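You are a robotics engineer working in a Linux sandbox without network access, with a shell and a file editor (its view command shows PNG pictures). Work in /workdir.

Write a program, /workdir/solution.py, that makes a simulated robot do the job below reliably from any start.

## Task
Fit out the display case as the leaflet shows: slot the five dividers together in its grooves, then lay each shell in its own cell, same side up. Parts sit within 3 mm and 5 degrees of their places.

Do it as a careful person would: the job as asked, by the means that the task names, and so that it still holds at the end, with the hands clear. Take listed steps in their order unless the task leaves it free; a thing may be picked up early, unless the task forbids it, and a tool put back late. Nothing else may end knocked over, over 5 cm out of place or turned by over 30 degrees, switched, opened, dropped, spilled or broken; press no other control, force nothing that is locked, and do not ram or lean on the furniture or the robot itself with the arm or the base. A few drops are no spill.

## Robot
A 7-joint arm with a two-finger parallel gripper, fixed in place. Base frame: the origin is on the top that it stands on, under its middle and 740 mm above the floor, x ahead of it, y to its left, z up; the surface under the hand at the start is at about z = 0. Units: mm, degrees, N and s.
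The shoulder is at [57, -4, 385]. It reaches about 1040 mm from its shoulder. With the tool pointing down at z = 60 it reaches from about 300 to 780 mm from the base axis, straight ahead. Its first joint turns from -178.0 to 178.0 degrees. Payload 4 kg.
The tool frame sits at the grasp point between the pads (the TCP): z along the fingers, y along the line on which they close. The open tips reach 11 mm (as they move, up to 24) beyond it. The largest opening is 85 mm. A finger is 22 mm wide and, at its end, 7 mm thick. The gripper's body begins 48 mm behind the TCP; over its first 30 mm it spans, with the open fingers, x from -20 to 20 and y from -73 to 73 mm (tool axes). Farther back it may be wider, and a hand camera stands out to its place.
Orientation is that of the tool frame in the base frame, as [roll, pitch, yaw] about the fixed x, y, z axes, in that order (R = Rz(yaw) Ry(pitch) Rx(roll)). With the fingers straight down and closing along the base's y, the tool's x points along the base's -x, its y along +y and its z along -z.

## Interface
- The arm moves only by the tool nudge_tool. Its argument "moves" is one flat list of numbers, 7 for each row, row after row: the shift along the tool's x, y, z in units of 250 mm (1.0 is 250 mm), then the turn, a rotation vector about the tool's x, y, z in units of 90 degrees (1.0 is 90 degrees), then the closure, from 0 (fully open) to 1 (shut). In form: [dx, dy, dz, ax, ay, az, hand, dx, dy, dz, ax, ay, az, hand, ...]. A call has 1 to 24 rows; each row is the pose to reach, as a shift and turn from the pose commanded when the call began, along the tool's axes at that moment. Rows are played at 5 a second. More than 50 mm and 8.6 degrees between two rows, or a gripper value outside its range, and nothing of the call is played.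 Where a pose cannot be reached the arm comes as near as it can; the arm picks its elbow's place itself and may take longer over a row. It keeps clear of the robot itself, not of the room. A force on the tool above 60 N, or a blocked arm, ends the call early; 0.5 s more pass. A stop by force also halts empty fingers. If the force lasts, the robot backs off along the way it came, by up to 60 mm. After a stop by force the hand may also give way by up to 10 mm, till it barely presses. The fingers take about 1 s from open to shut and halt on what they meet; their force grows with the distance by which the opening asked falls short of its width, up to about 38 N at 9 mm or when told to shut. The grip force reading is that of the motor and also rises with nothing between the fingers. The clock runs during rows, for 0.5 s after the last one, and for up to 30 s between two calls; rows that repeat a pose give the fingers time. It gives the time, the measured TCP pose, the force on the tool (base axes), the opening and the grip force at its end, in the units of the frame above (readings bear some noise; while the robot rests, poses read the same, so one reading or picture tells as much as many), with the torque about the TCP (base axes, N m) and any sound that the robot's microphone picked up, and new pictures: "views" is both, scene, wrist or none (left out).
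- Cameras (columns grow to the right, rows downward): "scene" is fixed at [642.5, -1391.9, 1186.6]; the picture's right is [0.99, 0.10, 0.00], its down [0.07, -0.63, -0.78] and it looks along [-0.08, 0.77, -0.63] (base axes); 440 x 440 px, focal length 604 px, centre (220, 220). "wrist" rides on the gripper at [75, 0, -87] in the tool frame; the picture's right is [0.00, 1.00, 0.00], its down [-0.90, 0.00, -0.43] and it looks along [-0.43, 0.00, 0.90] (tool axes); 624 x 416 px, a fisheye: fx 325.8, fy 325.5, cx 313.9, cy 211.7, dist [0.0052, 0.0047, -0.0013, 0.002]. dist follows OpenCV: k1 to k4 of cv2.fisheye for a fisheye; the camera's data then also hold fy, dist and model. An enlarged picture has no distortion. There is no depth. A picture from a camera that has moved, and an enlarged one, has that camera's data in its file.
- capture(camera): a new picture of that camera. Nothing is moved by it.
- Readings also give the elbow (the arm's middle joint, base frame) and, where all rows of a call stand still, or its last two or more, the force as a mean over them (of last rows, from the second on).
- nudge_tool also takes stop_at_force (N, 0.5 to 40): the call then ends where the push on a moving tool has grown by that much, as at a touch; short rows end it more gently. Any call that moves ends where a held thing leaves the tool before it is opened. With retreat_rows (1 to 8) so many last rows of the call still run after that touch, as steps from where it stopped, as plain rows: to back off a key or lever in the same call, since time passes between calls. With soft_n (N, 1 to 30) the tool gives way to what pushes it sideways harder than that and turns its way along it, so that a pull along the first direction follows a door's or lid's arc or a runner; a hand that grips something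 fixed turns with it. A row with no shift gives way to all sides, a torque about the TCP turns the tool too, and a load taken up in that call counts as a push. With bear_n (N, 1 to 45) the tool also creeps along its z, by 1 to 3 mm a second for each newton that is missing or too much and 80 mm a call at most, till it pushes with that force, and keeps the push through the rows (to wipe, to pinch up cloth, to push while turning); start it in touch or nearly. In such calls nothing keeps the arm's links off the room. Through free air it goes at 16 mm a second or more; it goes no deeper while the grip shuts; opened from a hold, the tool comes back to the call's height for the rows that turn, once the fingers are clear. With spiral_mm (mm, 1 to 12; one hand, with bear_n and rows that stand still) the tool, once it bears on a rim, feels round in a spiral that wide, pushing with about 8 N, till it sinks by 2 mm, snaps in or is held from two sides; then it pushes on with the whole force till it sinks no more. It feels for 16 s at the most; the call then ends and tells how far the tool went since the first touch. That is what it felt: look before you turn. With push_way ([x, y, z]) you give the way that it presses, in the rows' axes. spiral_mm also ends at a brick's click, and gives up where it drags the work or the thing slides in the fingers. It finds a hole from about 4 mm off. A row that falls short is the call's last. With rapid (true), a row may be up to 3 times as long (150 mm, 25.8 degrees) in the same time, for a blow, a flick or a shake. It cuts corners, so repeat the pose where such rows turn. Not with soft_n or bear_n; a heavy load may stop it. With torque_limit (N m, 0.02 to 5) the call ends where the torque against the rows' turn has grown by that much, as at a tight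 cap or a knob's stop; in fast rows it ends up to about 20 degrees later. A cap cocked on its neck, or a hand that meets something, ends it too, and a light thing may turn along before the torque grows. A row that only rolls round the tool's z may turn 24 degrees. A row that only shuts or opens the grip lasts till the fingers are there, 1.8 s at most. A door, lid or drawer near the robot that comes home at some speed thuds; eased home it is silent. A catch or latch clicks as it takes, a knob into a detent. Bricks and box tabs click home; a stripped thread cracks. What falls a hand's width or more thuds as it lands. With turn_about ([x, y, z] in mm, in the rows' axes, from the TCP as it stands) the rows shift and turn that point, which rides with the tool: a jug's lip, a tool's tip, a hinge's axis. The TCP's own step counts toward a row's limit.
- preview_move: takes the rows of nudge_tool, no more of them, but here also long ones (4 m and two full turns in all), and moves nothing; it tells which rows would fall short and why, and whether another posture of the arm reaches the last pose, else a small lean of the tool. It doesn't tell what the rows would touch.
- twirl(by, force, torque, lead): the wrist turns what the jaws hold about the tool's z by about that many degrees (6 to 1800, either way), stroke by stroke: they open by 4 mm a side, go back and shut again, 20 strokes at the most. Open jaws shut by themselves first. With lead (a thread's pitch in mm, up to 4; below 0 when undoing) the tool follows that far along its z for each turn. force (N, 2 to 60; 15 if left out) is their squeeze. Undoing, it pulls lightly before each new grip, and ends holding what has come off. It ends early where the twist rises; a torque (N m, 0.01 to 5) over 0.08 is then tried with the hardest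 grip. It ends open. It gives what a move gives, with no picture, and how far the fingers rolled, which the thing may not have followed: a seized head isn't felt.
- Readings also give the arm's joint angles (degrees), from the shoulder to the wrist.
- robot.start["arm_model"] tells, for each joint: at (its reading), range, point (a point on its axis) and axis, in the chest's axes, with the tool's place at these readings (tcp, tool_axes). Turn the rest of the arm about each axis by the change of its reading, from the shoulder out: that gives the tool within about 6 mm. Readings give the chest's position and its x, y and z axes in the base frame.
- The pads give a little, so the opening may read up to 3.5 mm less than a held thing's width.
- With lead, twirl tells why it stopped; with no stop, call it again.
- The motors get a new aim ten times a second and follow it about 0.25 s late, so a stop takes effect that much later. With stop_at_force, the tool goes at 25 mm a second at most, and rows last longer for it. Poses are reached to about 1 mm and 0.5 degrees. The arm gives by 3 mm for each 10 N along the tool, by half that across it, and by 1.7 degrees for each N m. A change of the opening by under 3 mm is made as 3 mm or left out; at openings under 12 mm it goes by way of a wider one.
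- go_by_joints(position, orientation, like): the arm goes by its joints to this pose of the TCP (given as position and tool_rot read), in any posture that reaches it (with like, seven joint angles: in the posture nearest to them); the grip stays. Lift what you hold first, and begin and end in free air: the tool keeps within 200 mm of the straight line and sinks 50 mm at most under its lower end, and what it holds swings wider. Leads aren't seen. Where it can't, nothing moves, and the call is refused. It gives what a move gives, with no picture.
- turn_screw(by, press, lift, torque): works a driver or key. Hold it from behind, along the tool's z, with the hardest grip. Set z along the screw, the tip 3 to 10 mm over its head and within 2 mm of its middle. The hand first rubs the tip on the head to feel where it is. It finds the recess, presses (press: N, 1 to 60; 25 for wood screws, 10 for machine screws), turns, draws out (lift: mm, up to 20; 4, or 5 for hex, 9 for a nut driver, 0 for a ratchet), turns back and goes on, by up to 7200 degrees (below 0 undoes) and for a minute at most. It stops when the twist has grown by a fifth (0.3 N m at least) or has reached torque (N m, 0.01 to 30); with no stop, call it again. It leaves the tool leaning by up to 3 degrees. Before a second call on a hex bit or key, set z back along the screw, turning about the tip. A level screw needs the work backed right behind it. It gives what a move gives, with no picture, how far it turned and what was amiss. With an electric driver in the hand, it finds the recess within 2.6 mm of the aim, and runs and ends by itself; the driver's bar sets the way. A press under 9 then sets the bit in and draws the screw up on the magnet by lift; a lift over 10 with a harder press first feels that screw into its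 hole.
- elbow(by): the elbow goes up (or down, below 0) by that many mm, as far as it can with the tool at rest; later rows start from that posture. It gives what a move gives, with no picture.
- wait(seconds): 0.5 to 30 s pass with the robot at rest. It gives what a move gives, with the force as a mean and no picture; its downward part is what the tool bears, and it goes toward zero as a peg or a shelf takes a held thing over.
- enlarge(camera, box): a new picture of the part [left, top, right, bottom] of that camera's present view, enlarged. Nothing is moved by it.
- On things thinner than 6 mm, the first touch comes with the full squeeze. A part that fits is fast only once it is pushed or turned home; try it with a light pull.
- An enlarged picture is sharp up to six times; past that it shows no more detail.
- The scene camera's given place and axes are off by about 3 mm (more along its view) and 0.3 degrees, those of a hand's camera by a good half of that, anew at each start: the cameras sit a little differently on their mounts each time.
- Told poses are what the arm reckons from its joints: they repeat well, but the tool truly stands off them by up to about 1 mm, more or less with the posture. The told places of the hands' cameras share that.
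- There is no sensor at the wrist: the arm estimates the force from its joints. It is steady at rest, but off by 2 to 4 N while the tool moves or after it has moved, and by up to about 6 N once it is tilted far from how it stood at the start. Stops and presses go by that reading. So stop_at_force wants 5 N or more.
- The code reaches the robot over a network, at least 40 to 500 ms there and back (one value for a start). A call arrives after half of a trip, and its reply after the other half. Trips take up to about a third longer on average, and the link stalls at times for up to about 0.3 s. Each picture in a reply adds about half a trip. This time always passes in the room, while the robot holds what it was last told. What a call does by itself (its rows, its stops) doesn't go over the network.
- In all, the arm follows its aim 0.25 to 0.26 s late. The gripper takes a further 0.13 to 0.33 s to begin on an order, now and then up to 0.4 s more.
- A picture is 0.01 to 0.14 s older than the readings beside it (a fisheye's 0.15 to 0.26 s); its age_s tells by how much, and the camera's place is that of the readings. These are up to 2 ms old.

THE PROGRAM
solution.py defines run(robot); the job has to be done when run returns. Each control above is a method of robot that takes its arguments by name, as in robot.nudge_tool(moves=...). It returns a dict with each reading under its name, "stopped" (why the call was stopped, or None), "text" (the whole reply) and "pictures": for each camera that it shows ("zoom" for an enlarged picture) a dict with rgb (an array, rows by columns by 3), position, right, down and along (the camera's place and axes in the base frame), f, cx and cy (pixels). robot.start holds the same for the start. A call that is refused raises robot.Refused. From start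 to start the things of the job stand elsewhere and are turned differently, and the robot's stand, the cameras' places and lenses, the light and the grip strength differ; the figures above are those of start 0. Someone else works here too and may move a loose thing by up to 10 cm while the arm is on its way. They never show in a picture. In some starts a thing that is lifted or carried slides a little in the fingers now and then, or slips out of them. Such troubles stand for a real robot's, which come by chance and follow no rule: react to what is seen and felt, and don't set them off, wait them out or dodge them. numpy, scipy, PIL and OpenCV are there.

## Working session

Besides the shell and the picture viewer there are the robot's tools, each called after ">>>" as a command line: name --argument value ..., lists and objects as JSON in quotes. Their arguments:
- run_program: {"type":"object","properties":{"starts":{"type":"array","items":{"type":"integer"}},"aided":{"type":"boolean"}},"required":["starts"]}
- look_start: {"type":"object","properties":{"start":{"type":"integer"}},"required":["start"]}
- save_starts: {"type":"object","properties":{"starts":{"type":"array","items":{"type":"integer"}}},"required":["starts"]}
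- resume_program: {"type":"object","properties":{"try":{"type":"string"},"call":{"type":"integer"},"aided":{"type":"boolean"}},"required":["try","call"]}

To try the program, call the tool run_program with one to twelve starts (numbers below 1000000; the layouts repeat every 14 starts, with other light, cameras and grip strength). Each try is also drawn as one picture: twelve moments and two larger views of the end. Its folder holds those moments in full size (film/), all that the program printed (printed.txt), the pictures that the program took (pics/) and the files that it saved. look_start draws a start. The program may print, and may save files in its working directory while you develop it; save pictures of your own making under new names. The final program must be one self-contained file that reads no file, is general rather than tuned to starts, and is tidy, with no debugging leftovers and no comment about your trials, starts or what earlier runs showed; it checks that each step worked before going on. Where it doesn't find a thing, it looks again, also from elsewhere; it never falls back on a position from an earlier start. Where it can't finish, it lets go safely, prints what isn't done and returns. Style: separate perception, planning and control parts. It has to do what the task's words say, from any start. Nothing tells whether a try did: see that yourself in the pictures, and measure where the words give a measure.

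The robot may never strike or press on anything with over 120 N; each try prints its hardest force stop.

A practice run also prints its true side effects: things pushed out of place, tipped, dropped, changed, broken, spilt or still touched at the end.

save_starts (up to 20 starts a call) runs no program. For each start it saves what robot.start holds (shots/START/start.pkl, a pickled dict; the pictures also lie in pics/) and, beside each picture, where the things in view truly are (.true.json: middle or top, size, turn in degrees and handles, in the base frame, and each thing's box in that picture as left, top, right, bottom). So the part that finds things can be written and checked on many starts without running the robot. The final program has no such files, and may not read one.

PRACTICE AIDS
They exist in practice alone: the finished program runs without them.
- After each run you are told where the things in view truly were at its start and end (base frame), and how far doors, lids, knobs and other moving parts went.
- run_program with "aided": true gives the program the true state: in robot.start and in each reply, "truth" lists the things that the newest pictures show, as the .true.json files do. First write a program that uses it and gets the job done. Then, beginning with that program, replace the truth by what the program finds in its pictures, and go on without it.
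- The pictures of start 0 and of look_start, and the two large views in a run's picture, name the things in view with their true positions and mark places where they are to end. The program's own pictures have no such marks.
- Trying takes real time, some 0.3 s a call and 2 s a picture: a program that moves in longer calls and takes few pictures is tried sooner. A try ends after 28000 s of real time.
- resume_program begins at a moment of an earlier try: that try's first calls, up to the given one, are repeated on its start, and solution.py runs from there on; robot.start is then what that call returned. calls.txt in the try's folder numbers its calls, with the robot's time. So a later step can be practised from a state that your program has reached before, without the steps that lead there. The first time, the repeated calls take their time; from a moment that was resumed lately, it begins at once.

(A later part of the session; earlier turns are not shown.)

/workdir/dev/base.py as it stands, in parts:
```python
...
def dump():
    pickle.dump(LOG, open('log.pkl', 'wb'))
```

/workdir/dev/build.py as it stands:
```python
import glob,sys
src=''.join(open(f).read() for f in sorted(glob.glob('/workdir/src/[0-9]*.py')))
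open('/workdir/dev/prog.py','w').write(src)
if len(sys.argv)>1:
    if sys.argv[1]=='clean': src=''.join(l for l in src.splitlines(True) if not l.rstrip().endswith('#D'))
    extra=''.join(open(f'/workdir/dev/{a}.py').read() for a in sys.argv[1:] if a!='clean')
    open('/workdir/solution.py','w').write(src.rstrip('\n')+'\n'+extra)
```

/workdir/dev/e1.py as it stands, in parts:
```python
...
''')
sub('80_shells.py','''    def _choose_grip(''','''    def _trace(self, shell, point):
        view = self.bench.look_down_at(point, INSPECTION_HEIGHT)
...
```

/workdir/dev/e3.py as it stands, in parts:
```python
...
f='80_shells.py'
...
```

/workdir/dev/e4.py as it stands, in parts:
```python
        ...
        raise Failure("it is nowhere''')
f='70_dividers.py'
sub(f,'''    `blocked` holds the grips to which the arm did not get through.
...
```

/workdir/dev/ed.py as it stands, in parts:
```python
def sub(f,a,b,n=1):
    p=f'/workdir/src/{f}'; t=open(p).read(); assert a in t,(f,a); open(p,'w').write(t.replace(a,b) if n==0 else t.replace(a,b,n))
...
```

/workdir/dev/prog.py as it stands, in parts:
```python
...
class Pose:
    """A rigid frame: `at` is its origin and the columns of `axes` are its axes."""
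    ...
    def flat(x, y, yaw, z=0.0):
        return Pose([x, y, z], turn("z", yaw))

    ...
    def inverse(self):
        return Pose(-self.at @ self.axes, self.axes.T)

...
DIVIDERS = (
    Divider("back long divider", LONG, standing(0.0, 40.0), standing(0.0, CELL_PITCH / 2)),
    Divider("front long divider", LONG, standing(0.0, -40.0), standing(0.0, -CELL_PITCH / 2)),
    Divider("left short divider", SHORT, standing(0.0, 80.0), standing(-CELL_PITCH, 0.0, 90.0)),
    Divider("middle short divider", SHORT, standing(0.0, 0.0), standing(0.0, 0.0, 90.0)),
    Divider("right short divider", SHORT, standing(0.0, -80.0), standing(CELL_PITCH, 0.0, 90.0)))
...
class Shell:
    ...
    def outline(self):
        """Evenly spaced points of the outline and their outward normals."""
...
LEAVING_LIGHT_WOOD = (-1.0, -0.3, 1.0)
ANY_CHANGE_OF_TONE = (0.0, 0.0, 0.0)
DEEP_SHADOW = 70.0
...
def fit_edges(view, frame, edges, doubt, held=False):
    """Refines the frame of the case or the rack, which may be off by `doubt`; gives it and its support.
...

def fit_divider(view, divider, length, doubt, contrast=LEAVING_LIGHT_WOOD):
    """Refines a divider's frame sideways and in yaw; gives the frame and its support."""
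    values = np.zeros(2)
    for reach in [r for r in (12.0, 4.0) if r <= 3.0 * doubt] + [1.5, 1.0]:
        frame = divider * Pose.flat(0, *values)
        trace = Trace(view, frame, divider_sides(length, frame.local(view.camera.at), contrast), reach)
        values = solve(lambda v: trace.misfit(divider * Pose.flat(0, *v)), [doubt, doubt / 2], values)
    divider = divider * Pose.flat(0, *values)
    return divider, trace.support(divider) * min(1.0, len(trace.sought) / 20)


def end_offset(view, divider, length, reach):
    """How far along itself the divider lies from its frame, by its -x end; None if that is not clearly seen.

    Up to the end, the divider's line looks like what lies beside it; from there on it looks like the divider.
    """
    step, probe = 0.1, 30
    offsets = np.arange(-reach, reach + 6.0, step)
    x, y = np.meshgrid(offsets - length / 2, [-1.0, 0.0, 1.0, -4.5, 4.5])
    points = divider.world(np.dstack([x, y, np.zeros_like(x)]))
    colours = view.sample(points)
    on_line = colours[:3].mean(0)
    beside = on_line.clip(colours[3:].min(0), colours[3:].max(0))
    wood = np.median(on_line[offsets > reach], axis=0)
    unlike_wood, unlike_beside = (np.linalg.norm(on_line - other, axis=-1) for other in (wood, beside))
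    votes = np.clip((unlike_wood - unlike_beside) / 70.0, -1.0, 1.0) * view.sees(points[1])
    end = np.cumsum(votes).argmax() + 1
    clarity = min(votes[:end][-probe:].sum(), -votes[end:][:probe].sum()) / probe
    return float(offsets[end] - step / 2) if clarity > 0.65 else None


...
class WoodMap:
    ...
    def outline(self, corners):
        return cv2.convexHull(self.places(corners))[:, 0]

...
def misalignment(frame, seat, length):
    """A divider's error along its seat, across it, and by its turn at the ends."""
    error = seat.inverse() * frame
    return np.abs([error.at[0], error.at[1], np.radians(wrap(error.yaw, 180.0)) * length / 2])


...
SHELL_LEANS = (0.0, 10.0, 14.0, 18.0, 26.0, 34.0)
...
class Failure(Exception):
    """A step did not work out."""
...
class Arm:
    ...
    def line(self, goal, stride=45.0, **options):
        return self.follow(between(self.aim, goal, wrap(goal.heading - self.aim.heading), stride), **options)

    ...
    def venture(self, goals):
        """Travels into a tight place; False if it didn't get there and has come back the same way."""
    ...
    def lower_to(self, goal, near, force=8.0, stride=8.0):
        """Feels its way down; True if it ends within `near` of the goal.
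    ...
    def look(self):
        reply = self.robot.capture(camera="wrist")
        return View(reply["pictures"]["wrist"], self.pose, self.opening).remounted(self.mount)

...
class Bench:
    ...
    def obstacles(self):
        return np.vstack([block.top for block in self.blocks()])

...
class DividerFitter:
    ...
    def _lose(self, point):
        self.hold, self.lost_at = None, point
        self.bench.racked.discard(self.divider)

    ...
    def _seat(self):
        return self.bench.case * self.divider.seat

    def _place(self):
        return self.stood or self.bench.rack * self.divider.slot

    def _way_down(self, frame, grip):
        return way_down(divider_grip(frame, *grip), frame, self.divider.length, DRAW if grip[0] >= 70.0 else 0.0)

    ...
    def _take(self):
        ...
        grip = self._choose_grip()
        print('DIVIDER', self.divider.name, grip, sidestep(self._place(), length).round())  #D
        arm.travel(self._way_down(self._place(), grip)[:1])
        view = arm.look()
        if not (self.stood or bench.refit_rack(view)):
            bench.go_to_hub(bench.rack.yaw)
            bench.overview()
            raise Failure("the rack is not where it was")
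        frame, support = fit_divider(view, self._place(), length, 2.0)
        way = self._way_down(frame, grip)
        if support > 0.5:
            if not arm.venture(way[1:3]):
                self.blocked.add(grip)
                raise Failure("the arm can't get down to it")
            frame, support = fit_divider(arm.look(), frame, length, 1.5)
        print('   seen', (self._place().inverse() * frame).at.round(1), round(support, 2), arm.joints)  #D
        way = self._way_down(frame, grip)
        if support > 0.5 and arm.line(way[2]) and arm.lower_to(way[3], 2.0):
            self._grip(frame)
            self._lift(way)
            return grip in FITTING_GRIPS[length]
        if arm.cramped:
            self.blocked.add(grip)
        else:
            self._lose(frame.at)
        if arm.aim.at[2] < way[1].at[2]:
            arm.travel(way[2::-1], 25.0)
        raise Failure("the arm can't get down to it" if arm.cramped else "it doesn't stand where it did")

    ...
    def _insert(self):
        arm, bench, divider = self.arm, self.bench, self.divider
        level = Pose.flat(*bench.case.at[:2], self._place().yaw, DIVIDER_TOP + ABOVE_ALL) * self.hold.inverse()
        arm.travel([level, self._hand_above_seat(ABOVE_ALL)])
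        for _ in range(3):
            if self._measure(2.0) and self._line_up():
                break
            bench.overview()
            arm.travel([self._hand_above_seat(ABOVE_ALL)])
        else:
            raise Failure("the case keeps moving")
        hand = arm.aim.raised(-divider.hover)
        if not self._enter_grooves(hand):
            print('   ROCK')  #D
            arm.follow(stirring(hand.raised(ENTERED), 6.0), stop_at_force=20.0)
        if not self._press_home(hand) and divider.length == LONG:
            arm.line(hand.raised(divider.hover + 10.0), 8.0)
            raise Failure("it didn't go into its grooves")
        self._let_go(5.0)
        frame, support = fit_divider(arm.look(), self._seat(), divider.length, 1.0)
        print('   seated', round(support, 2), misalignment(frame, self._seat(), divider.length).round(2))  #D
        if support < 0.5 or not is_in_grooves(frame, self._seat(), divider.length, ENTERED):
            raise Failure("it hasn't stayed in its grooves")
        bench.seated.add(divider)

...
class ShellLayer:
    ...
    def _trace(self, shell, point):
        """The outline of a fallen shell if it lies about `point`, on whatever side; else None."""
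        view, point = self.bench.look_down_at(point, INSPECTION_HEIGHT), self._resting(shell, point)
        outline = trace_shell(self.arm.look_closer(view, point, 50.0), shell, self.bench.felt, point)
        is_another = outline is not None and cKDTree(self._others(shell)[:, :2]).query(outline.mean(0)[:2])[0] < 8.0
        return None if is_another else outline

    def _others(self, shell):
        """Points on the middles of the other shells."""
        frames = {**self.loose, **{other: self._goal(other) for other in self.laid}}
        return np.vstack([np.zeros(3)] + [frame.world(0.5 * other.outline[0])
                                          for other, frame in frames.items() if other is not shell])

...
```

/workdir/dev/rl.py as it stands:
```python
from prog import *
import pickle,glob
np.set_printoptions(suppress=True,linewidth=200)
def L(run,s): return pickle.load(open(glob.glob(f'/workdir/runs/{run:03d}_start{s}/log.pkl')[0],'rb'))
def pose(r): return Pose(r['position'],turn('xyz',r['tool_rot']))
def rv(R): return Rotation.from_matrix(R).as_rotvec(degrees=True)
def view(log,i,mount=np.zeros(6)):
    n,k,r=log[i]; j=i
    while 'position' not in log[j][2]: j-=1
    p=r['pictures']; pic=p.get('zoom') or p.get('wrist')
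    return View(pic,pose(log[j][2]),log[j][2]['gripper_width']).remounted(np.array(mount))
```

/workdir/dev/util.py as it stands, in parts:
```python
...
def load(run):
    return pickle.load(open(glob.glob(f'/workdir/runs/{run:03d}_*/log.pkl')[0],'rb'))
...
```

```bash
cd /workdir/runs; for r in 034 035 036 037 038 039; do echo $r $(ls -d ${r}_* | wc -l) $(ls ${r}_*/pics/*.png 2>/dev/null | wc -l); done; head -30 045_start585/calls.txt | cut -c1-150; cat 045_start585/pics/028_wrist.json; grep -H "seated 0.[0-8]" 0*/out.txt | cut -c1-90; df -h /workdir | tail -1; cat ../src/50_arm.py
```

```text
034 12 0
035 4 0
036 12 0
037 8 0
038 12 0
039 12 0
1 1.2 s nudge_tool
2 2.4 s nudge_tool
3 2.5 s capture
4 3.3 s preview_move
5 13.9 s go_by_joints
6 15.5 s nudge_tool
7 15.6 s capture
8 21.7 s nudge_tool
9 22.7 s nudge_tool
10 22.8 s capture
11 26.1 s nudge_tool
12 26.2 s capture
13 29.4 s nudge_tool
14 29.6 s capture
15 31.8 s nudge_tool
16 31.9 s capture
17 32.3 s preview_move
18 34.5 s nudge_tool
19 36.5 s elbow
20 38.8 s nudge_tool
21 38.9 s preview_move
22 42.0 s nudge_tool
23 42.1 s capture
24 43.6 s nudge_tool
25 43.7 s capture
26 44.6 s nudge_tool
27 46.4 s nudge_tool
28 48.2 s nudge_tool
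29 49.6 s nudge_tool
30 51.0 s nudge_tool
{"position": [205.8, 271.0, 225.5], "right": [0.6346, 0.7729, 0.0011], "down": [0.7594, -0.6239, 0.1847], "along": [0.1434, -0.1163, -0.9828], "f": 325.8, "cx": 313.9, "cy": 211.7, "fy": 325.5, "dist": [0.0052, 0.0047, -0.0013, 0.002], "model": "fisheye", "age_s": 0.212}024_start407/out.txt:[208 293s]    seated 0.86 [0.   0.23 0.31]
031_start411/out.txt:[211 303s]    seated 0.89 [0.   0.95 0.15]
035_start523/out.txt:[92 140s]    seated 0.64 [0.   0.67 0.13]
035_start523/out.txt:[222 370s]    seated 0.82 [0.   0.74 0.54]
036_start536/out.txt:[193 245s]    seated 0.78 [0.   0.03 0.39]
036_start542/out.txt:[147 192s]    seated 0.84 [0.   0.03 0.38]
037_start551/out.txt:[193 287s]    seated 0.48 [0.   0.15 0.18]
037_start551/out.txt:[333 493s]    seated 0.57 [0.   0.25 0.57]
038_start551/out.txt:[102 143s]    seated 0.86 [0.   0.17 0.64]
038_start551/out.txt:[253 383s]    seated 0.54 [0.   0.52 0.2 ]
039_start583/out.txt:[111 166s]    seated 0.68 [0.   0.8  0.02]
039_start583/out.txt:[225 324s]    seated 0.54 [0.   1.21 0.27]
045_start584/out.txt:[260 356s]    seated 0.71 [0.   0.39 0.11]
045_start585/out.txt:[45 67s]    seated 0.71 [0.   0.17 0.17]
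045_start585/out.txt:[95 123s]    seated 0.56 [0.   0.23 0.16]
045_start585/out.txt:[139 182s]    seated 0.46 [0.   0.65 0.68]
045_start585/out.txt:[223 286s]    seated 0.45 [0.   0.52 0.36]
/dev/vda        252G  4.2G   78G   6% /


# ---------------------------------------------------------------------------------------------
# Control: the arm
# ---------------------------------------------------------------------------------------------

ROWS_PER_CALL = 24
ROW_TURN = 8.0


class Failure(Exception):
    """A step did not work out."""


def between(start, goal, swing, stride):
    """Poses from `start` to `goal`, a row apart; the hand turns about the vertical by `swing`."""
    rest = Rotation.from_matrix(turn("z", -swing) @ goal.axes @ start.axes.T).as_rotvec(degrees=True)
    shift = goal.at - start.at
    count = max(1, int(np.ceil(max(np.linalg.norm(shift) / stride, np.hypot(swing, np.linalg.norm(rest)) / ROW_TURN))))
    return [Pose(start.at + t * shift,
                 turn("z", t * swing) @ Rotation.from_rotvec(t * rest, degrees=True).as_matrix() @ start.axes)
            for t in np.arange(1, count + 1) / count]


class Arm:
    """Moves the hand through poses and takes pictures. `aim` is the commanded pose, `pose` the measured.

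    `cramped` tells that the arm has fallen short of a pose in its present posture.
    """

    def __init__(self, robot):
        self.robot = robot
        self.mount, self.cramped = np.zeros(6), False
        self._read(robot.start)
        self.aim = self.pose
        self.closure = float(np.clip(1.0 - self.opening / FULL_OPENING, 0.0, 1.0))

    def _read(self, reply):
        self.pose = Pose(reply["position"], turn("xyz", reply["tool_rot"]))
        self.opening = reply["gripper_width"]
        self.force = np.array(reply["wrist_force"], float)
        self.joints = np.array(reply["joint angles"], float)

    @property
    def is_holding(self):
        return self.opening > FULL_OPENING * (1.0 - self.closure) + 2.5

    def _rows(self, poses):
        rows = []
        for pose in poses:
            step = self.aim.inverse() * pose
            rows += [*step.at / 250.0, *Rotation.from_matrix(step.axes).as_rotvec(degrees=True) / 90.0, self.closure]
        return [float(number) for number in rows]

    def follow(self, poses, **options):
        """Plays the poses as rows; False if a touch or the arm's reach ended them early."""
        for first in range(0, len(poses), ROWS_PER_CALL):
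            part = poses[first:first + ROWS_PER_CALL]
            reply = self.robot.nudge_tool(moves=self._rows(part), views="none", **options)
            self._read(reply)
            fell_short = "out of reach" in reply["text"]
            if reply["stopped"] or fell_short:
                print('  STOP', (reply['stopped'] or 'REACH')[:110], self.pose.at, part[-1].at.round(1), self.joints)  #D
                self.aim, self.cramped = self.pose, self.cramped or fell_short
                return False
            self.aim = part[-1]
        return True

    def line(self, goal, stride=45.0, **options):
        return self.follow(between(self.aim, goal, wrap(goal.heading - self.aim.heading), stride), **options)

    def route(self, goals, stride=45.0):
        """Poses through the goals. Wide turns are made upright, the way that keeps the last joint in range."""
        poses, last = [], self.aim
        wrist = self.joints[6] + self.joints[4] * np.cos(np.radians(self.joints[5]))
        for goal in goals:
            wrist -= wrap(bearing(goal.at - FIRST_JOINT_AXIS) - bearing(last.at - FIRST_JOINT_AXIS))
            swing = wrap(goal.heading - last.heading)
            if abs(wrist + swing) > 180.0 and abs(swing) > 20.0:
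                swing -= 360.0 * np.sign(wrist + swing)
            if abs(swing) > 100.0:
                first, second = (Pose.hand(last.at + t * (goal.at - last.at), last.heading + t * swing)
                                 for t in (0.2, 0.8))
                poses += between(last, first, 0.2 * swing, stride) + between(first, second, 0.6 * swing, stride)
                poses += between(second, goal, 0.2 * swing, stride)
            else:
                poses += between(last, goal, swing, stride)
            last, wrist = goal, wrist + swing
        return poses

    def can_reach(self, goals):
        poses = self.route(goals)
        every = int(np.ceil(len(poses) / ROWS_PER_CALL))
        try:
            reply = self.robot.preview_move(moves=self._rows(poses[::-1][::every][::-1]))
        except self.robot.Refused:
            return False
        return "every row is in reach" in reply["text"]

    def travel(self, goals, stride=45.0):
        """Goes through free air by way of the goals and comes to rest."""
        if not self.follow(self.route(goals, stride) + goals[-1:]):
            raise Failure("the arm stopped on its way")
        if np.linalg.norm(self.pose.at - self.aim.at) > 2.0:
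            print('  resync', (self.pose.at - self.aim.at).round(1))  #D
            self.aim = self.pose

    def venture(self, goals):
        """Travels into a tight place; False if it didn't get there and has come back the same way."""
        poses = [self.aim] + self.route(goals)
        try:
            self.travel(goals)
        except Failure:
            passed = max(1, np.argmin([np.linalg.norm(pose.at - self.pose.at) for pose in poses]))
            self.travel(poses[:passed][::-1])
            return False
        return True

    def travel_to_first(self, goals):
        """Goes to the first of the goals that is in reach."""
        for goal in goals:
            if self.can_reach([goal]):
                return self.travel([goal])
        raise Failure("no place to look from is in reach")

    def rise_to(self, height):
        if self.aim.at[2] < height - 1.0:
            self.line(self.aim.raised(height - self.aim.at[2]), 25.0)

    def feel_to(self, goal, force=8.0, stride=8.0):
        """Goes straight to the goal, slowly; False if it met something first."""
        start, way = self.aim.at, goal.at - self.aim.at
        if self.line(goal, stride, stop_at_force=force):
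            return True
        on_line = start + way * ((self.pose.at - start) @ way) / max(way @ way, 1e-6)
        if np.linalg.norm(on_line - self.pose.at) < 3.0:
            self.aim = Pose(on_line, goal.axes)
        return False

    def lower_to(self, goal, near, force=8.0, stride=8.0):
        """Feels its way down; True if it ends within `near` of the goal.

        The force estimate wavers, so a stop higher up counts only when the next push gets no further.
        """
        last_stop = np.inf
        while not (self.feel_to(goal, force, stride) or self.pose.at[2] < goal.at[2] + near):
            if self.pose.at[2] > last_stop - 1.5:
                return False
            last_stop = self.pose.at[2]
        return True

    def touch_down(self, goal, near, gap=1.2):
        """Feels its way down, and stays `gap` above what it touches; True if it ends within `near` of the goal."""
        arrived = self.lower_to(goal, near, stride=4.0)
        if self.pose.at[2] > goal.at[2] + 0.7:
            self.line(self.aim.raised(self.pose.at[2] + gap - self.aim.at[2]))
        return arrived

    def unfold_to(self, goal):
        """Goes to a goal high in free air by the joints, into a posture with the elbow up; False if there is no way."""
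        like = [bearing(goal.at - FIRST_JOINT_AXIS), 25.0, 0.0, 95.0, 0.0, 60.0, float(last_joint(goal))]
        orientation = Rotation.from_matrix(goal.axes).as_euler("xyz", degrees=True)
        try:
            self._read(self.robot.go_by_joints(position=goal.at.tolist(), orientation=orientation.tolist(), like=like))
        except self.robot.Refused:
            return False
        self.aim = goal if np.linalg.norm(self.pose.at - goal.at) < 2.0 else self.pose
        self.cramped = False
        return True

    def raise_elbow(self):
        with suppress(self.robot.Refused):
            self._read(self.robot.elbow(by=150.0))

    def open_to(self, opening):
        self.closure = float(np.clip(1.0 - opening / FULL_OPENING, 0.0, 1.0))
        self.follow([self.aim] * 3)

    def look(self):
        reply = self.robot.capture(camera="wrist")
        return View(reply["pictures"]["wrist"], self.pose, self.opening).remounted(self.mount)

    def look_closer(self, view, point, radius):
        """An enlarged picture of what lies within `radius` of `point` in the present view."""
        middle, half = view.pixels(point), radius / view.footprint(point)
        size = np.array(view.rgb.shape[1::-1])
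        box = np.concatenate([np.clip(middle - half, 0, size - 20), np.clip(middle + half, 20, size)])
        reply = self.robot.enlarge(camera="wrist", box=[int(side) for side in box])
        return View(reply["pictures"]["zoom"], self.pose, self.opening).remounted(self.mount)

    def look_from_room(self):
        return View(self.robot.capture(camera="scene")["pictures"]["scene"])
```

```bash
cd /workdir/dev; cat > q13.py <<'E'
from rl import *
import re,io,contextlib,sys,os
def quiet(f,*a,**k):
    with contextlib.redirect_stdout(io.StringIO()): return f(*a,**k)
out=[]
for d in sorted(glob.glob('/workdir/runs/0[34]*_start*')):
    if not os.path.exists(d+'/log.pkl'): continue
    t=open(d+'/out.txt').read()
    m=re.search(r'mount (\[.*\])',t)
    if not m or ' seated ' not in t: continue
    mount=eval(m.group(1))[3:9]; log=pickle.load(open(d+'/log.pkl','rb')); case=None; name=None
    for l in t.splitlines():
        m=re.search(r'overview \S+ \S+ \((\S+), (\S+), (\S+)\)',l)
        if m: case=Pose.flat(*map(float,m.groups()))
        m=re.search(r'DIVIDER (.*divider)',l)
        if m: name=m.group(1)
        m=re.match(r'\[(\d+) .*seated',l)
        if m:
            v=view(log,int(m.group(1)),mount); c,s=fit_edges(v,case,case_edges,4.0)
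            out.append((d[14:],int(m.group(1)),name,v,c,s))
pickle.dump(out,open('seats.pkl','wb'))
print(len(out))
E
python3 q13.py; cat > q14.py <<'E'
from rl import *
C=[LEAVING_LIGHT_WOOD,ANY_CHANGE_OF_TONE,(-1,-0.3,0.5),(-0.5,-0.5,0.0),(-1,-0.5,0.7)]
for d,i,name,v,c,s in pickle.load(open('seats.pkl','rb')):
    dv=[x for x in DIVIDERS if x.name==name][0]; seat=c*dv.seat
    pos=[fit_divider(v,seat,dv.length,1.0,k)[1] for k in C]
    neg=[max(fit_divider(v,seat*Pose([0,o,0]),dv.length,1.0,k)[1] for o in (-14,14,-22,22)) for k in C]
    print(d,i,name[:10],round(s,2),np.round(pos,2),np.round(neg,2))
E
python3 q14.py
```

```text
37
031_start411 55 back long  0.94 [1.   1.   0.97 0.96 0.97] [0.38 0.47 0.45 0.47 0.45]
031_start411 114 front long 0.94 [0.97 1.   0.97 0.96 0.98] [0.35 0.61 0.45 0.45 0.46]
031_start411 159 left short 0.9 [0.96 0.97 1.   1.   1.  ] [0.17 0.4  0.23 0.32 0.23]
031_start411 211 middle sho 0.92 [0.89 0.94 0.98 1.   0.98] [0.07 0.42 0.37 0.44 0.4 ]
031_start411 274 right shor 0.9 [0.98 0.98 1.   1.   1.  ] [0.04 0.51 0.33 0.38 0.35]
031_start414 46 back long  0.94 [1.   1.   1.   0.98 1.  ] [0.18 0.68 0.17 0.26 0.26]
031_start414 99 front long 0.92 [1. 1. 1. 1. 1.] [0.13 0.67 0.25 0.24 0.28]
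031_start414 145 left short 0.89 [1. 1. 1. 1. 1.] [0.19 0.77 0.29 0.35 0.29]
031_start414 226 middle sho 0.9 [1.   0.83 1.   1.   1.  ] [0.23 0.77 0.3  0.27 0.27]
031_start414 295 right shor 0.9 [1. 1. 1. 1. 1.] [0.19 0.7  0.21 0.28 0.28]
031_start415 49 back long  0.94 [1.   1.   0.99 0.99 1.  ] [0.17 0.57 0.32 0.3  0.32]
031_start415 101 front long 0.94 [1.   1.   0.99 0.98 1.  ] [0.3  0.76 0.48 0.52 0.44]
031_start415 136 left short 0.89 [1. 1. 1. 1. 1.] [0.2  0.55 0.41 0.37 0.43]
031_start415 184 middle sho 0.92 [1. 1. 1. 1. 1.] [0.09 0.56 0.28 0.21 0.28]
031_start415 252 right shor 0.92 [1. 1. 1. 1. 1.] [0.06 0.54 0.38 0.38 0.33]
042_start574 285 front long 0.94 [0.99 0.98 0.98 0.96 0.98] [0.23 0.51 0.26 0.28 0.28]
043_start575 223 middle sho 0.87 [1. 1. 1. 1. 1.] [0.12 0.19 0.12 0.17 0.12]
044_start574 145 front long 0.94 [1.   1.   0.96 0.95 0.97] [0.06 0.35 0.38 0.4  0.38]
045_start584 46 back long  0.93 [0.99 1.   0.97 0.95 0.97] [0.32 0.57 0.47 0.49 0.45]
045_start584 97 front long 0.93 [0.97 1.   0.97 0.96 0.97] [0.34 0.51 0.4  0.4  0.4 ]
045_start584 153 left short 0.75 [0.98 1.   1.   1.   1.  ] [0.29 0.56 0.38 0.27 0.4 ]
045_start584 198 middle sho 0.93 [1.   0.9  1.   0.99 1.  ] [0.21 0.44 0.26 0.3  0.26]
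045_start584 260 right shor 0.9 [0.71 0.95 0.93 1.   0.9 ] [0.23 0.58 0.38 0.35 0.35]
045_start585 45 back long  0.93 [0.7  1.   0.97 0.93 0.98] [0.3  0.45 0.38 0.37 0.38]
045_start585 95 front long 0.93 [0.55 0.98 0.61 0.91 0.59] [0.39 0.46 0.46 0.48 0.46]
045_start585 139 left short 0.76 [0.46 1.   0.98 1.   0.97] [0.29 0.46 0.31 0.33 0.35]
045_start585 223 middle sho 0.86 [0.45 1.   0.97 1.   0.9 ] [0.17 0.42 0.27 0.27 0.27]
045_start586 45 back long  0.94 [1.   1.   0.99 0.98 0.99] [0.21 0.66 0.36 0.34 0.38]
045_start586 100 front long 0.94 [0.99 1.   0.99 0.98 0.99] [0.26 0.7  0.41 0.41 0.41]
045_start586 138 left short 0.89 [1. 1. 1. 1. 1.] [0.27 0.67 0.33 0.31 0.37]
045_start586 178 middle sho 0.92 [1. 1. 1. 1. 1.] [0.14 0.64 0.31 0.29 0.31]
045_start586 241 right shor 0.91 [1. 1. 1. 1. 1.] [0.17 0.65 0.31 0.35 0.29]
045_start587 49 back long  0.94 [1.   1.   0.98 0.97 0.98] [0.17 0.63 0.33 0.35 0.33]
045_start587 105 front long 0.94 [1.   1.   1.   0.99 1.  ] [0.09 0.59 0.37 0.46 0.33]
045_start587 147 left short 0.89 [0.99 0.92 0.99 0.99 0.99] [0.04 0.57 0.15 0.17 0.15]
045_start587 201 middle sho 0.9 [1.   0.92 1.   1.   1.  ] [0.1  0.61 0.2  0.22 0.2 ]
045_start587 271 right shor 0.88 [1.   0.91 1.   1.   1.  ] [0.02 0.67 0.2  0.22 0.22]
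```

```bash
cd /workdir/dev; cat ../src/40_plan.py; awk -F'[][ ]' '$2>=500 && $2<=690' ../runs/045_start587/out.txt | cut -c1-150 | grep -v "  case\|  rack\|overview"
```

```text
# ---------------------------------------------------------------------------------------------
# Planning: the hand
# ---------------------------------------------------------------------------------------------

FIRST_JOINT_AXIS = np.array([60.0, 0.0, 0.0])
SHOULDER = np.array([60.0, 0.0, 385.0])
WRIST = np.array([0.0, 0.0, -309.5])  # in tool axes
EASY_STRETCH = (275.0, 712.0)  # from the shoulder to the wrist
EASY_RADIUS = 500.0

# Balls that enclose the hand and the wrist, in tool axes: x, y, z and radius.
HAND_BALLS = np.array([[*CAMERA_OFFSET, 40.0], [0.0, 50.0, -60.0, 30.0], [0.0, -50.0, -60.0, 30.0],
                       [0.0, 0.0, -150.0, 55.0], [0.0, 0.0, -300.0, 70.0]])


def camera_over(point, height, heading, lean=CAMERA_PITCH):
    hand = Pose.hand([0.0, 0.0, 0.0], heading, lean)
    return hand.shifted(np.array([point[0], point[1], height]) - hand.world(CAMERA_OFFSET))


def fingertips_at(point, heading, lean, opening):
    """The hand with the lowest corners of its fingertips at the height of `point`, about that point."""
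    middle = point + PAD_WIDTH / 2 * abs(np.sin(np.radians(lean))) * UP
    return Pose.hand(middle, heading, lean) * Pose([0.0, 0.0, -tip_depth(opening)])


def viewpoints(point, height, case, lean):
    """Hand poses with the camera above `point` and the hand away from the leaflet, easy ones first.

    Later ones look from further out or further in, for a point that is too near or too far.
    """
    radial = (point - FIRST_JOINT_AXIS) * [1, 1, 0]
    toward_easy = np.sign(EASY_RADIUS - np.linalg.norm(radial)) * direction(bearing(radial))
    for shift in (0.0, 50.0, 100.0, 160.0):
        hands = [camera_over(point + shift * toward_easy, height, case.yaw + heading, lean)
                 for heading in (-90, -50, -130, -10, -170)]
        yield from sorted(hands, key=lambda hand: abs(np.hypot(*(hand.at - FIRST_JOINT_AXIS)[:2]) - EASY_RADIUS))


def last_joint(hand):
    """Roughly the angle of the wrist's last joint."""
    return wrap(180.0 - bearing(hand.at - FIRST_JOINT_AXIS) + hand.heading)


def is_comfortable(hand):
    """True while the elbow is neither stretched nor folded, so that the hand follows its aim."""
    return EASY_STRETCH[0] < np.linalg.norm(hand.world(WRIST) - SHOULDER) < EASY_STRETCH[1]


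def clear_of_leaflet(hand, leaflet):
    return np.all(leaflet.local(hand.world(HAND_BALLS[:, :3]))[:, 1] + HAND_BALLS[:, 3] < 0.0)


def finger_clearance(hand, opening, obstacles):
    """Least gap between the room that the fingers sweep as they shut and the obstacle points that they reach below."""
    x, y, z = hand.local(obstacles).T
    gaps = [np.maximum(np.abs(x) - half_width, np.abs(y) - opening / 2 - thickness)[tip_depth(opening) - z > start]
            for start, half_width, thickness in FINGER_PARTS]
    return np.min(np.concatenate(gaps), initial=20.0)


def room_to_open(hand, width, obstacles):
    """An opening that shares the room about a thing between both sides of the fingers; None if there is too little."""
    for gap in (8.0, 5.0, 3.5, 2.5, 1.75, 1.0):
        if finger_clearance(hand, width + 2 * gap, obstacles) > 0.5 * (gap - 1.0):
            return width + 2 * gap
    return None


# ---------------------------------------------------------------------------------------------
# Planning: dividers
# ---------------------------------------------------------------------------------------------

# Heights of a divider's lower edge above the floor.
ENTERED, ABOVE_CLIPS, ABOVE_ALL = 12.0, 28.0, 80.0

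CROSSINGS = tuple(np.array([u * CELL_PITCH, v * CELL_PITCH / 2, DIVIDER_TOP])
                  for u, v in ((-1, 1), (-1, -1), (0, -1), (0, 1), (1, 1), (1, -1)))

# On the table before the case a divider stands for a new grip.
REGRIP_PLACE = Pose([0.0, -185.0, DIVIDER_HEIGHT])
# Seen from its seat, a short divider stands here on the long ones, with no notch over another.
SQUARING_PLACE = Pose([16.0, 12.0, DIVIDER_HEIGHT])

# Grips as (place along the divider, lean). With a fitting grip the camera sees the divider's end.
FITTING_GRIPS = {LONG: ((-35.0, 15.0), (-35.0, 20.0), (-25.0, 25.0)), SHORT: ((-5.0, 12.0), (-5.0, 20.0))}
FETCHING_GRIPS = ((0.0, 20.0), (0.0, 30.0), (30.0, 25.0), (52.0, 20.0), (60.0, 25.0), (70.0, 30.0), (78.0, 30.0),
                  (78.0, 35.0), (78.0, 45.0), (84.0, 55.0))
DRAW = 20.0  # for a divider that is taken by its end, beside the mounting plate
DRAG = 35.0  # for a divider that lies too close to something for the fingers

# A flat divider is laid on the front panel with one end jutting out, and taken there by its faces.
OVERHANG, SIDE_GRIP_ELEVATION = 42.0, 28.0


def divider_grip(frame, place, lean):
    """Away from the middle the fingers stay above the rack's clips."""
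    depth = 16.0 if abs(place) < 40.0 else 13.0
    return fingertips_at(frame.world([place, 0.0, -depth]), frame.yaw, lean, DIVIDER_THICKNESS)


def sidestep(frame, length):
    """The shortest level shift that takes a divider well out from under the robot's mounting plate."""
    points = frame.world(segment((-length / 2, 0.0, 0.0), (length / 2, 0.0, 0.0)))
    shifts = (size * direction(angle) for size in np.arange(0.0, 800.0, 5.0) for angle in (0.0, 45.0, 90.0))
    return next(shift for shift in shifts if (np.abs(points + shift)[:, :2] > PLATE_CORNER + 35.0).any(axis=1).all())


def way_down(hand, frame, length, draw):
    """Hand poses from high above a divider down to `hand`; backward, they lift it and `draw` it along a little."""
    drawn = draw * direction(hand.heading)
    aside = hand.shifted(drawn + sidestep(frame.shifted(drawn), length))
    return [aside.raised(ABOVE_ALL), aside.raised(ABOVE_CLIPS + 6.0), hand.shifted(drawn).raised(ABOVE_CLIPS), hand]


def squared_in_jaws(hold):
    """A divider's frame in the hand once the jaws have pressed flat on its faces or on its edges."""
    middle = hold * MIDDLE
    along = middle.axes[:, 0] * [1, 0, 1]
    along /= np.linalg.norm(along)
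    across = np.array([[0.0, 1.0, 0.0], np.cross(along, [0.0, 1.0, 0.0])])
    face = max([*across, *-across], key=lambda axis: axis @ middle.axes[:, 1])
    return Pose(middle.at * [1, 0, 1], np.column_stack([along, face, np.cross(along, face)])) * MIDDLE.inverse()


def centre_line(frame):
    """A frame in the middle of a divider in any posture, with y level, and its width and height in that frame."""
    line = Pose((frame * MIDDLE).at, turn("ZY", [frame.yaw, -np.degrees(np.arcsin(frame.axes[2, 0]))]))
    return line, *np.abs(line.axes.T @ frame.axes)[1:, 1:] @ (DIVIDER_THICKNESS, DIVIDER_HEIGHT)


def stray_grips(frame, length, leaflet, obstacles):
    """Grips from above on a divider in any posture, as (hand, opening), the best first."""
    line, width, height = centre_line(frame)
    depth = 3.0 if is_upright(frame) else height / 2 + 3.0
    beside = obstacles[np.abs(line.local(obstacles)[:, 1]) > width / 2 - 3.0]
    places = np.linspace(14.0 - length / 2, length / 2 - 14.0, 29)
    choices = sorted(product(places, (0.0, 15.0, 30.0, 45.0)), key=lambda each: abs(each[0]) + 2.0 * each[1])
    for least_gap, (place, lean) in product((5.0, 1.75), choices):
        grip = fingertips_at(np.array([place, 0.0, -depth]), 0.0, lean, width)
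        for hand in sorted((line * grip, line * END_FOR_END * grip), key=lambda h: abs(last_joint(h))):
            if is_comfortable(hand) and clear_of_leaflet(hand, leaflet):
                opening = room_to_open(hand, width, beside)
                if opening and opening >= width + 2 * least_gap:
                    yield hand, opening


def free_side(frame, length, obstacles):
    """The level direction, square to a divider, that leads away from the things that stand close beside it."""
    line, _, height = centre_line(frame)
    x, y, z = line.local(obstacles).T
    close = y[(np.abs(x) < length / 2) & (np.abs(y) < DRAG) & (z > -height / 2)]
    return line.axes[:, 1] * (-1.0 if close.sum() > 0.0 else 1.0)


def pressing_hands(frame, length, shift, leaflet, obstacles):
    """Hands with their shut fingertips on a divider and with room to move by `shift`, nearest its middle first."""
    line, width, height = centre_line(frame)
    for place, heading in product(sorted(np.linspace(-0.4, 0.4, 17) * length, key=abs), (90.0, -90.0, 0.0, 180.0)):
        hand = fingertips_at(line.world([place, 0.0, height / 2]) + shift * width / (4 * DRAG), line.yaw + heading, 0, 0)
        if all(is_comfortable(each) and clear_of_leaflet(each, leaflet) and finger_clearance(each, 0.0, obstacles) > 2.0
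               for each in (hand, hand.shifted(shift / 2), hand.shifted(shift))):
            yield hand


def on_panel(case, length, end):
    """A flat divider's frame on the front panel, with its top to the front and x toward the jutting `end` (1 or -1)."""
    half, face, top = FRONT_PANEL
    middle = [end * (half + OVERHANG - length / 2), (face - CASE_OUTSIDE[1]) / 2, top + DIVIDER_THICKNESS / 2]
    return case * Pose(middle, turn("x", 90.0) @ turn("z", 90.0 - 90.0 * end)) * MIDDLE.inverse()


def side_grip(frame, length, heading):
    """The hand that comes from the front, slanting, to take the jutting end of a divider on the panel.

    Also gives the divider's frame once the jaws have rolled it to that slant.
    """
    slanted = rolled(frame, -SIDE_GRIP_ELEVATION * np.sign(frame.axes[2, 1])).raised(4.0)
    return slanted * fingertips_at(np.array([length / 2 - 16.0, 0.0, -19.0]), heading, 0.0, DIVIDER_THICKNESS), slanted


def level_hands(place, hold):
    """Hand poses that point down and put a held divider at `place`, one way round or the other."""
    hands = [side * hold.inverse() for side in (place, place * END_FOR_END)]
    return [hand for hand in hands if hand.axes[2, 2] < -0.65]


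def stirring(hand, depth):
    """Poses that sink by `depth` in widening circles, so that an end caught on a wall passes over its groove."""
    return [hand.shifted((0.8 + 1.4 * t) * direction(1260.0 * t) - t * depth * UP)
            for t in np.linspace(0.0, 1.0, 22)] + [hand.raised(-depth)]


def misalignment(frame, seat, length):
    """A divider's error along its seat, across it, and by its turn at the ends."""
    error = seat.inverse() * frame
    return np.abs([error.at[0], error.at[1], np.radians(wrap(error.yaw, 180.0)) * length / 2])


def is_in_grooves(frame, seat, length, proud):
    """True if both ends of the divider are in the grooves or clips of `seat`, and no more than `proud` above it."""
    along, across, ends = misalignment(frame, seat, length)
    highest = seat.local(frame.world([[-length / 2, 0.0, 0.0], [length / 2, 0.0, 0.0]]))[:, 2].max()
    return is_upright(frame) and along < 8.0 and across + ends < 3.0 and highest < proud


# ---------------------------------------------------------------------------------------------
# Planning: shells
# ---------------------------------------------------------------------------------------------

FINGERTIP_GAP = 2.5
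SHELL_LEANS = (0.0, 10.0, 14.0, 18.0, 26.0, 34.0)

# A shell that has tumbled onto another side is rolled over on the table before the case.
ROLLING_PLACE, ROLLED_LEAN = np.array([40.0, -220.0, 3.0]), 72.0


@dataclass(frozen=True)
class ShellGrip:
    """The hand's pose in the shell's frame, and the shell's width between the jaws."""
    hand: Pose
    width: float


def grip_across(outline, floor, angle, heading, lean):
    """A grip that closes along `angle`, in the outline's frame; `heading` is square to that."""
    closing, along = direction(angle), direction(angle + 90.0)
    extent = outline @ closing
    middle = closing * (extent.max() + extent.min()) / 2 + along * np.mean(outline @ along)
    width = np.ptp(extent)
    return ShellGrip(fingertips_at(middle + (floor + FINGERTIP_GAP) * UP, heading, lean, width), width)


def has_room(hand, width, leaflet, obstacles):
    return is_comfortable(hand) and clear_of_leaflet(hand, leaflet) and room_to_open(hand, width, obstacles)


def shell_grips(shell, frame, goal, leaflet, obstacles):
    """Grips whose fingers fit both where the shell lies and where it is to go, the steadiest first."""
    for twist, lean in product(sorted(np.arange(-84.0, 91.0, 6.0), key=abs), SHELL_LEANS):
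        angle = shell.grip + twist
        grips = [grip_across(shell.outline[0], -shell.height / 2, angle, angle + side, signed)
                 for side in (-90.0, 90.0) for signed in {lean, -lean}]
        for grip in sorted(grips, key=lambda g: max(abs(last_joint(end * g.hand)) for end in (frame, goal))):
            if all(has_room(end * grip.hand, grip.width, leaflet, obstacles) for end in (frame, goal)):
                yield grip


def rolling_grips(outline, floor, angle, leaflet, obstacles):
    """Steady grips on a tumbled shell that close about along `angle`, those that lean furthest back first.

    They are shifted so that the pads' lowest corners come near the shell's middle.
    """
    angles = angle + np.array(sorted(np.arange(-180.0, 180.0, 10.0), key=abs))
    widths = np.array([[np.ptp(outline @ direction(each + aside)) for aside in (-10.0, 10.0)] for each in angles])
    steady = angles[np.ptp(widths, axis=1) < 0.08 * widths.mean(axis=1)]
    for lean, closing in product((-26.0, -14.0, *SHELL_LEANS), steady):
        shift = -12.0 * np.sin(np.radians(lean)) * direction(closing + 90.0)
        grip = grip_across(outline + shift, floor - 1.0, closing, closing + 90.0, lean)
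        gaps = np.linalg.norm(grip.hand.world(HAND_BALLS[:, :3]) - obstacles[:, None], axis=-1) - HAND_BALLS[:, 3]
        if gaps.min() > 0.0 and has_room(grip.hand, grip.width, leaflet, obstacles):
            yield grip


def rolled_hands(case, width):
    """Hand poses that lean far forward, with the fingertips just above the table before the case."""
    return [fingertips_at(case.world(ROLLING_PLACE), case.yaw + heading, ROLLED_LEAN, width)
            for heading in (0.0, -30.0, -60.0, -90.0, -120.0, -150.0, 180.0)]


def relay_places(shell, frame, tray, taken):
    """Free places on the tray for a shell that no one grip can bring to its cell, the easiest to reach first."""
    points = [tray.world([u, v, shell.level]) for u, v in product((-60.0, -30.0, 0.0), np.arange(-90.0, 91.0, 30.0))]
    for point in sorted(points, key=lambda each: abs(np.hypot(*(each - FIRST_JOINT_AXIS)[:2]) - EASY_RADIUS)):
        if all(np.linalg.norm(point - other.at) > 48.0 for other in taken):
            yield Pose(point, frame.axes)
[500 811s]    grip cream turret -133 10 16.5
[504 820s]    gripped -0.2 [0.5 3.6 1. ] [ 0.6  0.1 -0.6] [ 10.2  78.7 -25.3  39.8  17.6  60.4  64. ]
[507 826s] DROP cream turret row 3 of 9 [479.7 284.4  81.4]
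[507 826s] cream turret: the arm stopped on its way
[519 841s]    trace cream turret [459.6 261.4] 0.37 0.82 25.4
[526 850s]   search [483. 286.  16.] turret 0.62
[530 856s]    trace cream turret [536.5 267.8] 0.87 0.88 11.0
[534 858s]    fit cream turret [538.9 263.8] 64.2 0.65 0.76
[534 858s]    side cream turret [0.52 0.55] 0.76
[534 858s] SIDE cream turret 536.0389217536881 267.79872774353566 8.5 True
[534 858s] TRUE 88
[537 863s]    grip cream turret -265 34 29.6
[537 863s]    RELAY [597. 207.  16.]
[541 873s]   STOP stopped in row 3: the held thing left the tool; the commanded pose is now the measured one [526.6 270.5  28.4] [526.2 270.7  28.7] [
[541 873s]    gripped -8.3 [ 0.6  2.9 -1.5] [ 0.4 -0.2 -0.3] [ 74.   68.9  41.1 104.7 -40.3   7.1 -39.8]
[541 873s] cream turret: the fingers missed it
[553 891s]    fit cream turret [541.4 262.4] 96.8 0.59 0.71
[555 894s]    grip cream turret -133 0 16.5
[559 906s]    gripped -0.2 [-0.6  2.1  1.8] [-0.4 -0.1  0.1] [ 15.3  63.3 -23.8  84.2  34.3  39.9  89.6]
[564 916s]   STOP stopped in row 4: the force on the tool changed by as much as was asked; the commanded pose now lies on the ro [400.6 296.2  35.8] [
[564 916s]    placed -0.2 [0.7 1.8 1.5] [-0.   0.1  0.3] [ 40.8  53.    0.  105.6  -0.1  21.3   4.3]
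[570 924s]    fit cream turret [400.3 292.5] -3.3 0.46 0.68
[577 935s]   search [401. 294.  17.] cockle 0.81 snail 0.76 turret 0.64 clam 0.63 mussel 0.56 whelk 0.48 periwinkle 0.24 cowrie 0.17 scallop 0.13 conc
[581 944s]    fit cream turret [400.2 292.8] -3.3 0.46 0.67
[581 944s]   search [401. 294.  17.] cockle 0.81 snail 0.76 clam 0.63 mussel 0.56 whelk 0.48 turret 0.38 periwinkle 0.24 cowrie 0.17 scallop 0.13 conc
[585 954s]    fit cream turret [408.6 302. ] 141.9 0.33 0.58
[588 961s]   search [661. 296.   0.] urchin 0.62 periwinkle 0.59 conch 0.57 cowrie 0.55 turban 0.50 cockle 0.26 turret 0.25 mussel 0.04 whelk 0.02 sna
[592 972s]    fit cream turret [498.6 270.7] -140.0 0.2 0.63
[592 972s]   search [661. 296.   0.] urchin 0.62 periwinkle 0.59 conch 0.57 cowrie 0.55 turban 0.50 cockle 0.26 turret 0.22 mussel 0.04 whelk 0.02 sna
[595 983s]   search [369. 296.   0.] cockle 0.83 snail 0.75 scallop 0.66 clam 0.59 whelk 0.54 mussel 0.49 turret 0.38 cowrie 0.26 periwinkle 0.24 conc
[599 992s]    fit cream turret [310.8 245.1] -139.2 0.4 0.68
[599 992s]   search [369. 296.   0.] cockle 0.83 snail 0.75 scallop 0.66 clam 0.59 whelk 0.54 mussel 0.49 turret 0.34 cowrie 0.26 periwinkle 0.24 conc
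[603 1003s]    fit cream turret [408.1 261.8] 130.2 0.41 0.59
[606 1010s]   search [612.  87.   0.] conch 0.66 turret 0.31 periwinkle 0.27 cockle 0.22 cowrie 0.16 urchin 0.15 whelk 0.02 snail 0.02 mussel 0.01 cla
[610 1022s]    fit cream turret [469.3 253.9] 130.9 0.25 0.68
[610 1022s]   search [612.  87.   0.] conch 0.66 turret 0.29 periwinkle 0.27 cockle 0.22 cowrie 0.15 urchin 0.15 whelk 0.02 snail 0.02 mussel 0.01 cla
[614 1031s]    fit cream turret [481.8 217.8] -165.1 0.21 0.68
[617 1035s]   search [412.  94.   0.] turret 0.36 periwinkle 0.22 cockle 0.18 cowrie 0.15 conch 0.06 whelk 0.04 urchin 0.04 clam 0.02 mussel 0.01 turb
[621 1043s]    fit cream turret [432.7 241.7] -139.1 0.38 0.62
[621 1043s]   search [412.  94.   0.] turret 0.36 periwinkle 0.22 cockle 0.18 cowrie 0.15 conch 0.06 whelk 0.04 urchin 0.04 clam 0.02 mussel 0.01 turb
[625 1052s]    fit cream turret [393.5 262.4] 130.7 0.45 0.61
[625 1052s] cream turret: it is nowhere to be seen
[636 1069s]   search [664. 297.   0.] turret 0.28
[640 1073s]    trace cream turret [496.7 337.6] 0.75 0.53 12.0
[644 1076s]    fit cream turret [497.8 332.9] 40.4 0.26 0.57
[644 1076s] SIDE cream turret 496.744568501529 337.7529115529229 16.5 False
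[644 1076s] TRUE 88
[645 1079s] cream turret: no grip is in reach
[657 1094s]    trace cream turret [469.4 318.9] 0.53 0.8 24.6
[664 1104s]   search [497. 338.   8.] turret 0.64
[668 1112s]    trace cream turret [399.9 288.7] 0.58 0.78 24.4
[668 1112s]   search [497. 338.   8.] turret 0.40
[672 1115s]    trace cream turret [395.9 265.9] 0.5 0.77 24.6
[675 1122s]   search [662. 296.   0.] turret 0.27
[679 1126s]    trace cream turret [497.5 349.4] 0.73 0.56 11.9
[683 1128s]    fit cream turret [497.5 343.1] -139.7 0.26 0.55
[683 1128s] SIDE cream turret 497.39677177896124 349.66270037921845 16.5 False
[683 1128s] TRUE 88
[684 1131s] cream turret: no grip is in reach
```

```bash
cd /workdir/dev; cat ed.py; cp -r ../src src_045; cat > e6.py <<'E'
from ed import *
sub('24_edges','''ANY_CHANGE_OF_TONE = (0.0, 0.0, 0.0)''','''LEAVING_GLARE = (-0.5, -0.5, 0.0)
ANY_CHANGE_OF_TONE = (0.0, 0.0, 0.0)''')
sub('26_divider','def fit_divider(view, divider, length, doubt, contrast=LEAVING_LIGHT_WOOD):','def fit_divider(view, divider, length, doubt, contrast):')
sub('26_divider','''def end_offset(''','''def find_standing(view, divider, length, doubt):
    """The frame of a divider that stands about at `divider`, else None. Strong light may wash out its colour."""
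    for contrast, enough in ((LEAVING_LIGHT_WOOD, 0.8), (LEAVING_GLARE, 0.65), (LEAVING_LIGHT_WOOD, 0.5)):
        frame, support = fit_divider(view, divider, length, doubt, contrast)
        print('   standing', contrast, round(support, 2), misalignment(frame, divider, length).round(2))  #D
        if support > enough:
            return frame
    return None


def end_offset(''')
sub('70_dividers','''        frame, support = fit_divider(view, self._place(), length, 2.0)
        way = self._way_down(frame, grip)
        if support > 0.5:
            if not arm.venture(way[1:3]):
                self.blocked.add(grip)
                raise Failure("the arm can't get down to it")
            frame, support = fit_divider(arm.look(), frame, length, 1.5)
        print('   seen', (self._place().inverse() * frame).at.round(1), round(support, 2), arm.joints)  #D
        way = self._way_down(frame, grip)
        if support > 0.5 and arm.line(way[2]) and arm.lower_to(way[3], 2.0):
''','''        frame = find_standing(view, self._place(), length, 2.0)
        if frame:
            if not arm.venture(self._way_down(frame, grip)[1:3]):
                self.blocked.add(grip)
                raise Failure("the arm can't get down to it")
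            frame = find_standing(arm.look(), frame, length, 1.5)
        print('   seen', frame and (self._place().inverse() * frame).at.round(1), arm.joints)  #D
        way = self._way_down(frame or self._place(), grip)
        if frame and arm.line(way[2]) and arm.lower_to(way[3], 2.0):
''')
sub('70_dividers','''            self._lose(frame.at)
        if arm.aim''','''            self._lose(self._place().at)
        if arm.aim''')
sub('70_dividers','''        frame, support = fit_divider(arm.look(), self._seat(), divider.length, 1.0)
        print('   seated', round(support, 2), misalignment(frame, self._seat(), divider.length).round(2))  #D
        if support < 0.5 or not is_in_grooves''','''        frame = find_standing(arm.look(), self._seat(), divider.length, 1.0)
        print('   seated', frame is not None)  #D
        if frame is None or not is_in_grooves''')
sub('80_shells','''        is_another = outline is not None and cKDTree(self._others(shell)[:, :2]).query(outline.mean(0)[:2])[0] < 8.0
        return None if is_another else outline
''','''        known = cKDTree(np.vstack([self._others(shell), self.bench.obstacles()])[:, :2])
        return outline if outline is not None and known.query(outline.mean(0)[:2])[0] > 6.0 else None
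''')
sub('40_plan','''    """Steady grips on a tumbled shell that close about along `angle`, those that lean furthest back first.
''','''    """Grips on a tumbled shell that close about along `angle`: steady ones that lean furthest back first.
''')
sub('40_plan','''    steady = angles[np.ptp(widths, axis=1) < 0.08 * widths.mean(axis=1)]
    for lean, closing in product((-26.0, -14.0, *SHELL_LEANS), steady):
''','''    steady, leans = np.ptp(widths, axis=1) < 0.08 * widths.mean(axis=1), (-26.0, -14.0, *SHELL_LEANS)
    for lean, closing in (*product(leans, angles[steady]), *product(leans, angles[~steady])):
''')
E
python3 e6.py; python3 build.py harness sdrop; grep -n "fit_divider" prog.py
```

```text
def sub(f,a,b,n=1):
    p=f'/workdir/src/{f}'; t=open(p).read(); assert a in t,(f,a); open(p,'w').write(t.replace(a,b) if n==0 else t.replace(a,b,n))
def cut(f,a,b,new):
    p=f'/workdir/src/{f}'; t=open(p).read(); i=t.index(a); j=t.index(b,i) if b else len(t); open(p,'w').write(t[:i]+new+t[j:])
704:def fit_divider(view, divider, length, doubt, contrast=LEAVING_LIGHT_WOOD):
1769:        frame, support = fit_divider(view, self._place(), length, 2.0)
1775:            frame, support = fit_divider(arm.look(), frame, length, 1.5)
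1918:        frame, support = fit_divider(view, self.arm.pose * self.hold, length, 0.5, ANY_CHANGE_OF_TONE)
1948:        frame, support = fit_divider(arm.look(), self._seat(), divider.length, 1.0)Traceback (most recent call last):
  File "/workdir/dev/e6.py", line 2, in <module>
    sub('24_edges','''ANY_CHANGE_OF_TONE = (0.0, 0.0, 0.0)''','''LEAVING_GLARE = (-0.5, -0.5, 0.0)
    ~~~^^^^^^^^^^^^^^^^^^^^^^^^^^^^^^^^^^^^^^^^^^^^^^^^^^^^^^^^^^^^^^^^^^^^^^^^^^^^^^^^^^^^^^^^^^^
    ANY_CHANGE_OF_TONE = (0.0, 0.0, 0.0)''')
    ^^^^^^^^^^^^^^^^^^^^^^^^^^^^^^^^^^^^^^^^
  File "/workdir/dev/ed.py", line 2, in sub
    p=f'/workdir/src/{f}'; t=open(p).read(); assert a in t,(f,a); open(p,'w').write(t.replace(a,b) if n==0 else t.replace(a,b,n))
                             ~~~~^^^
FileNotFoundError: [Errno 2] No such file or directory: '/workdir/src/24_edges'
```

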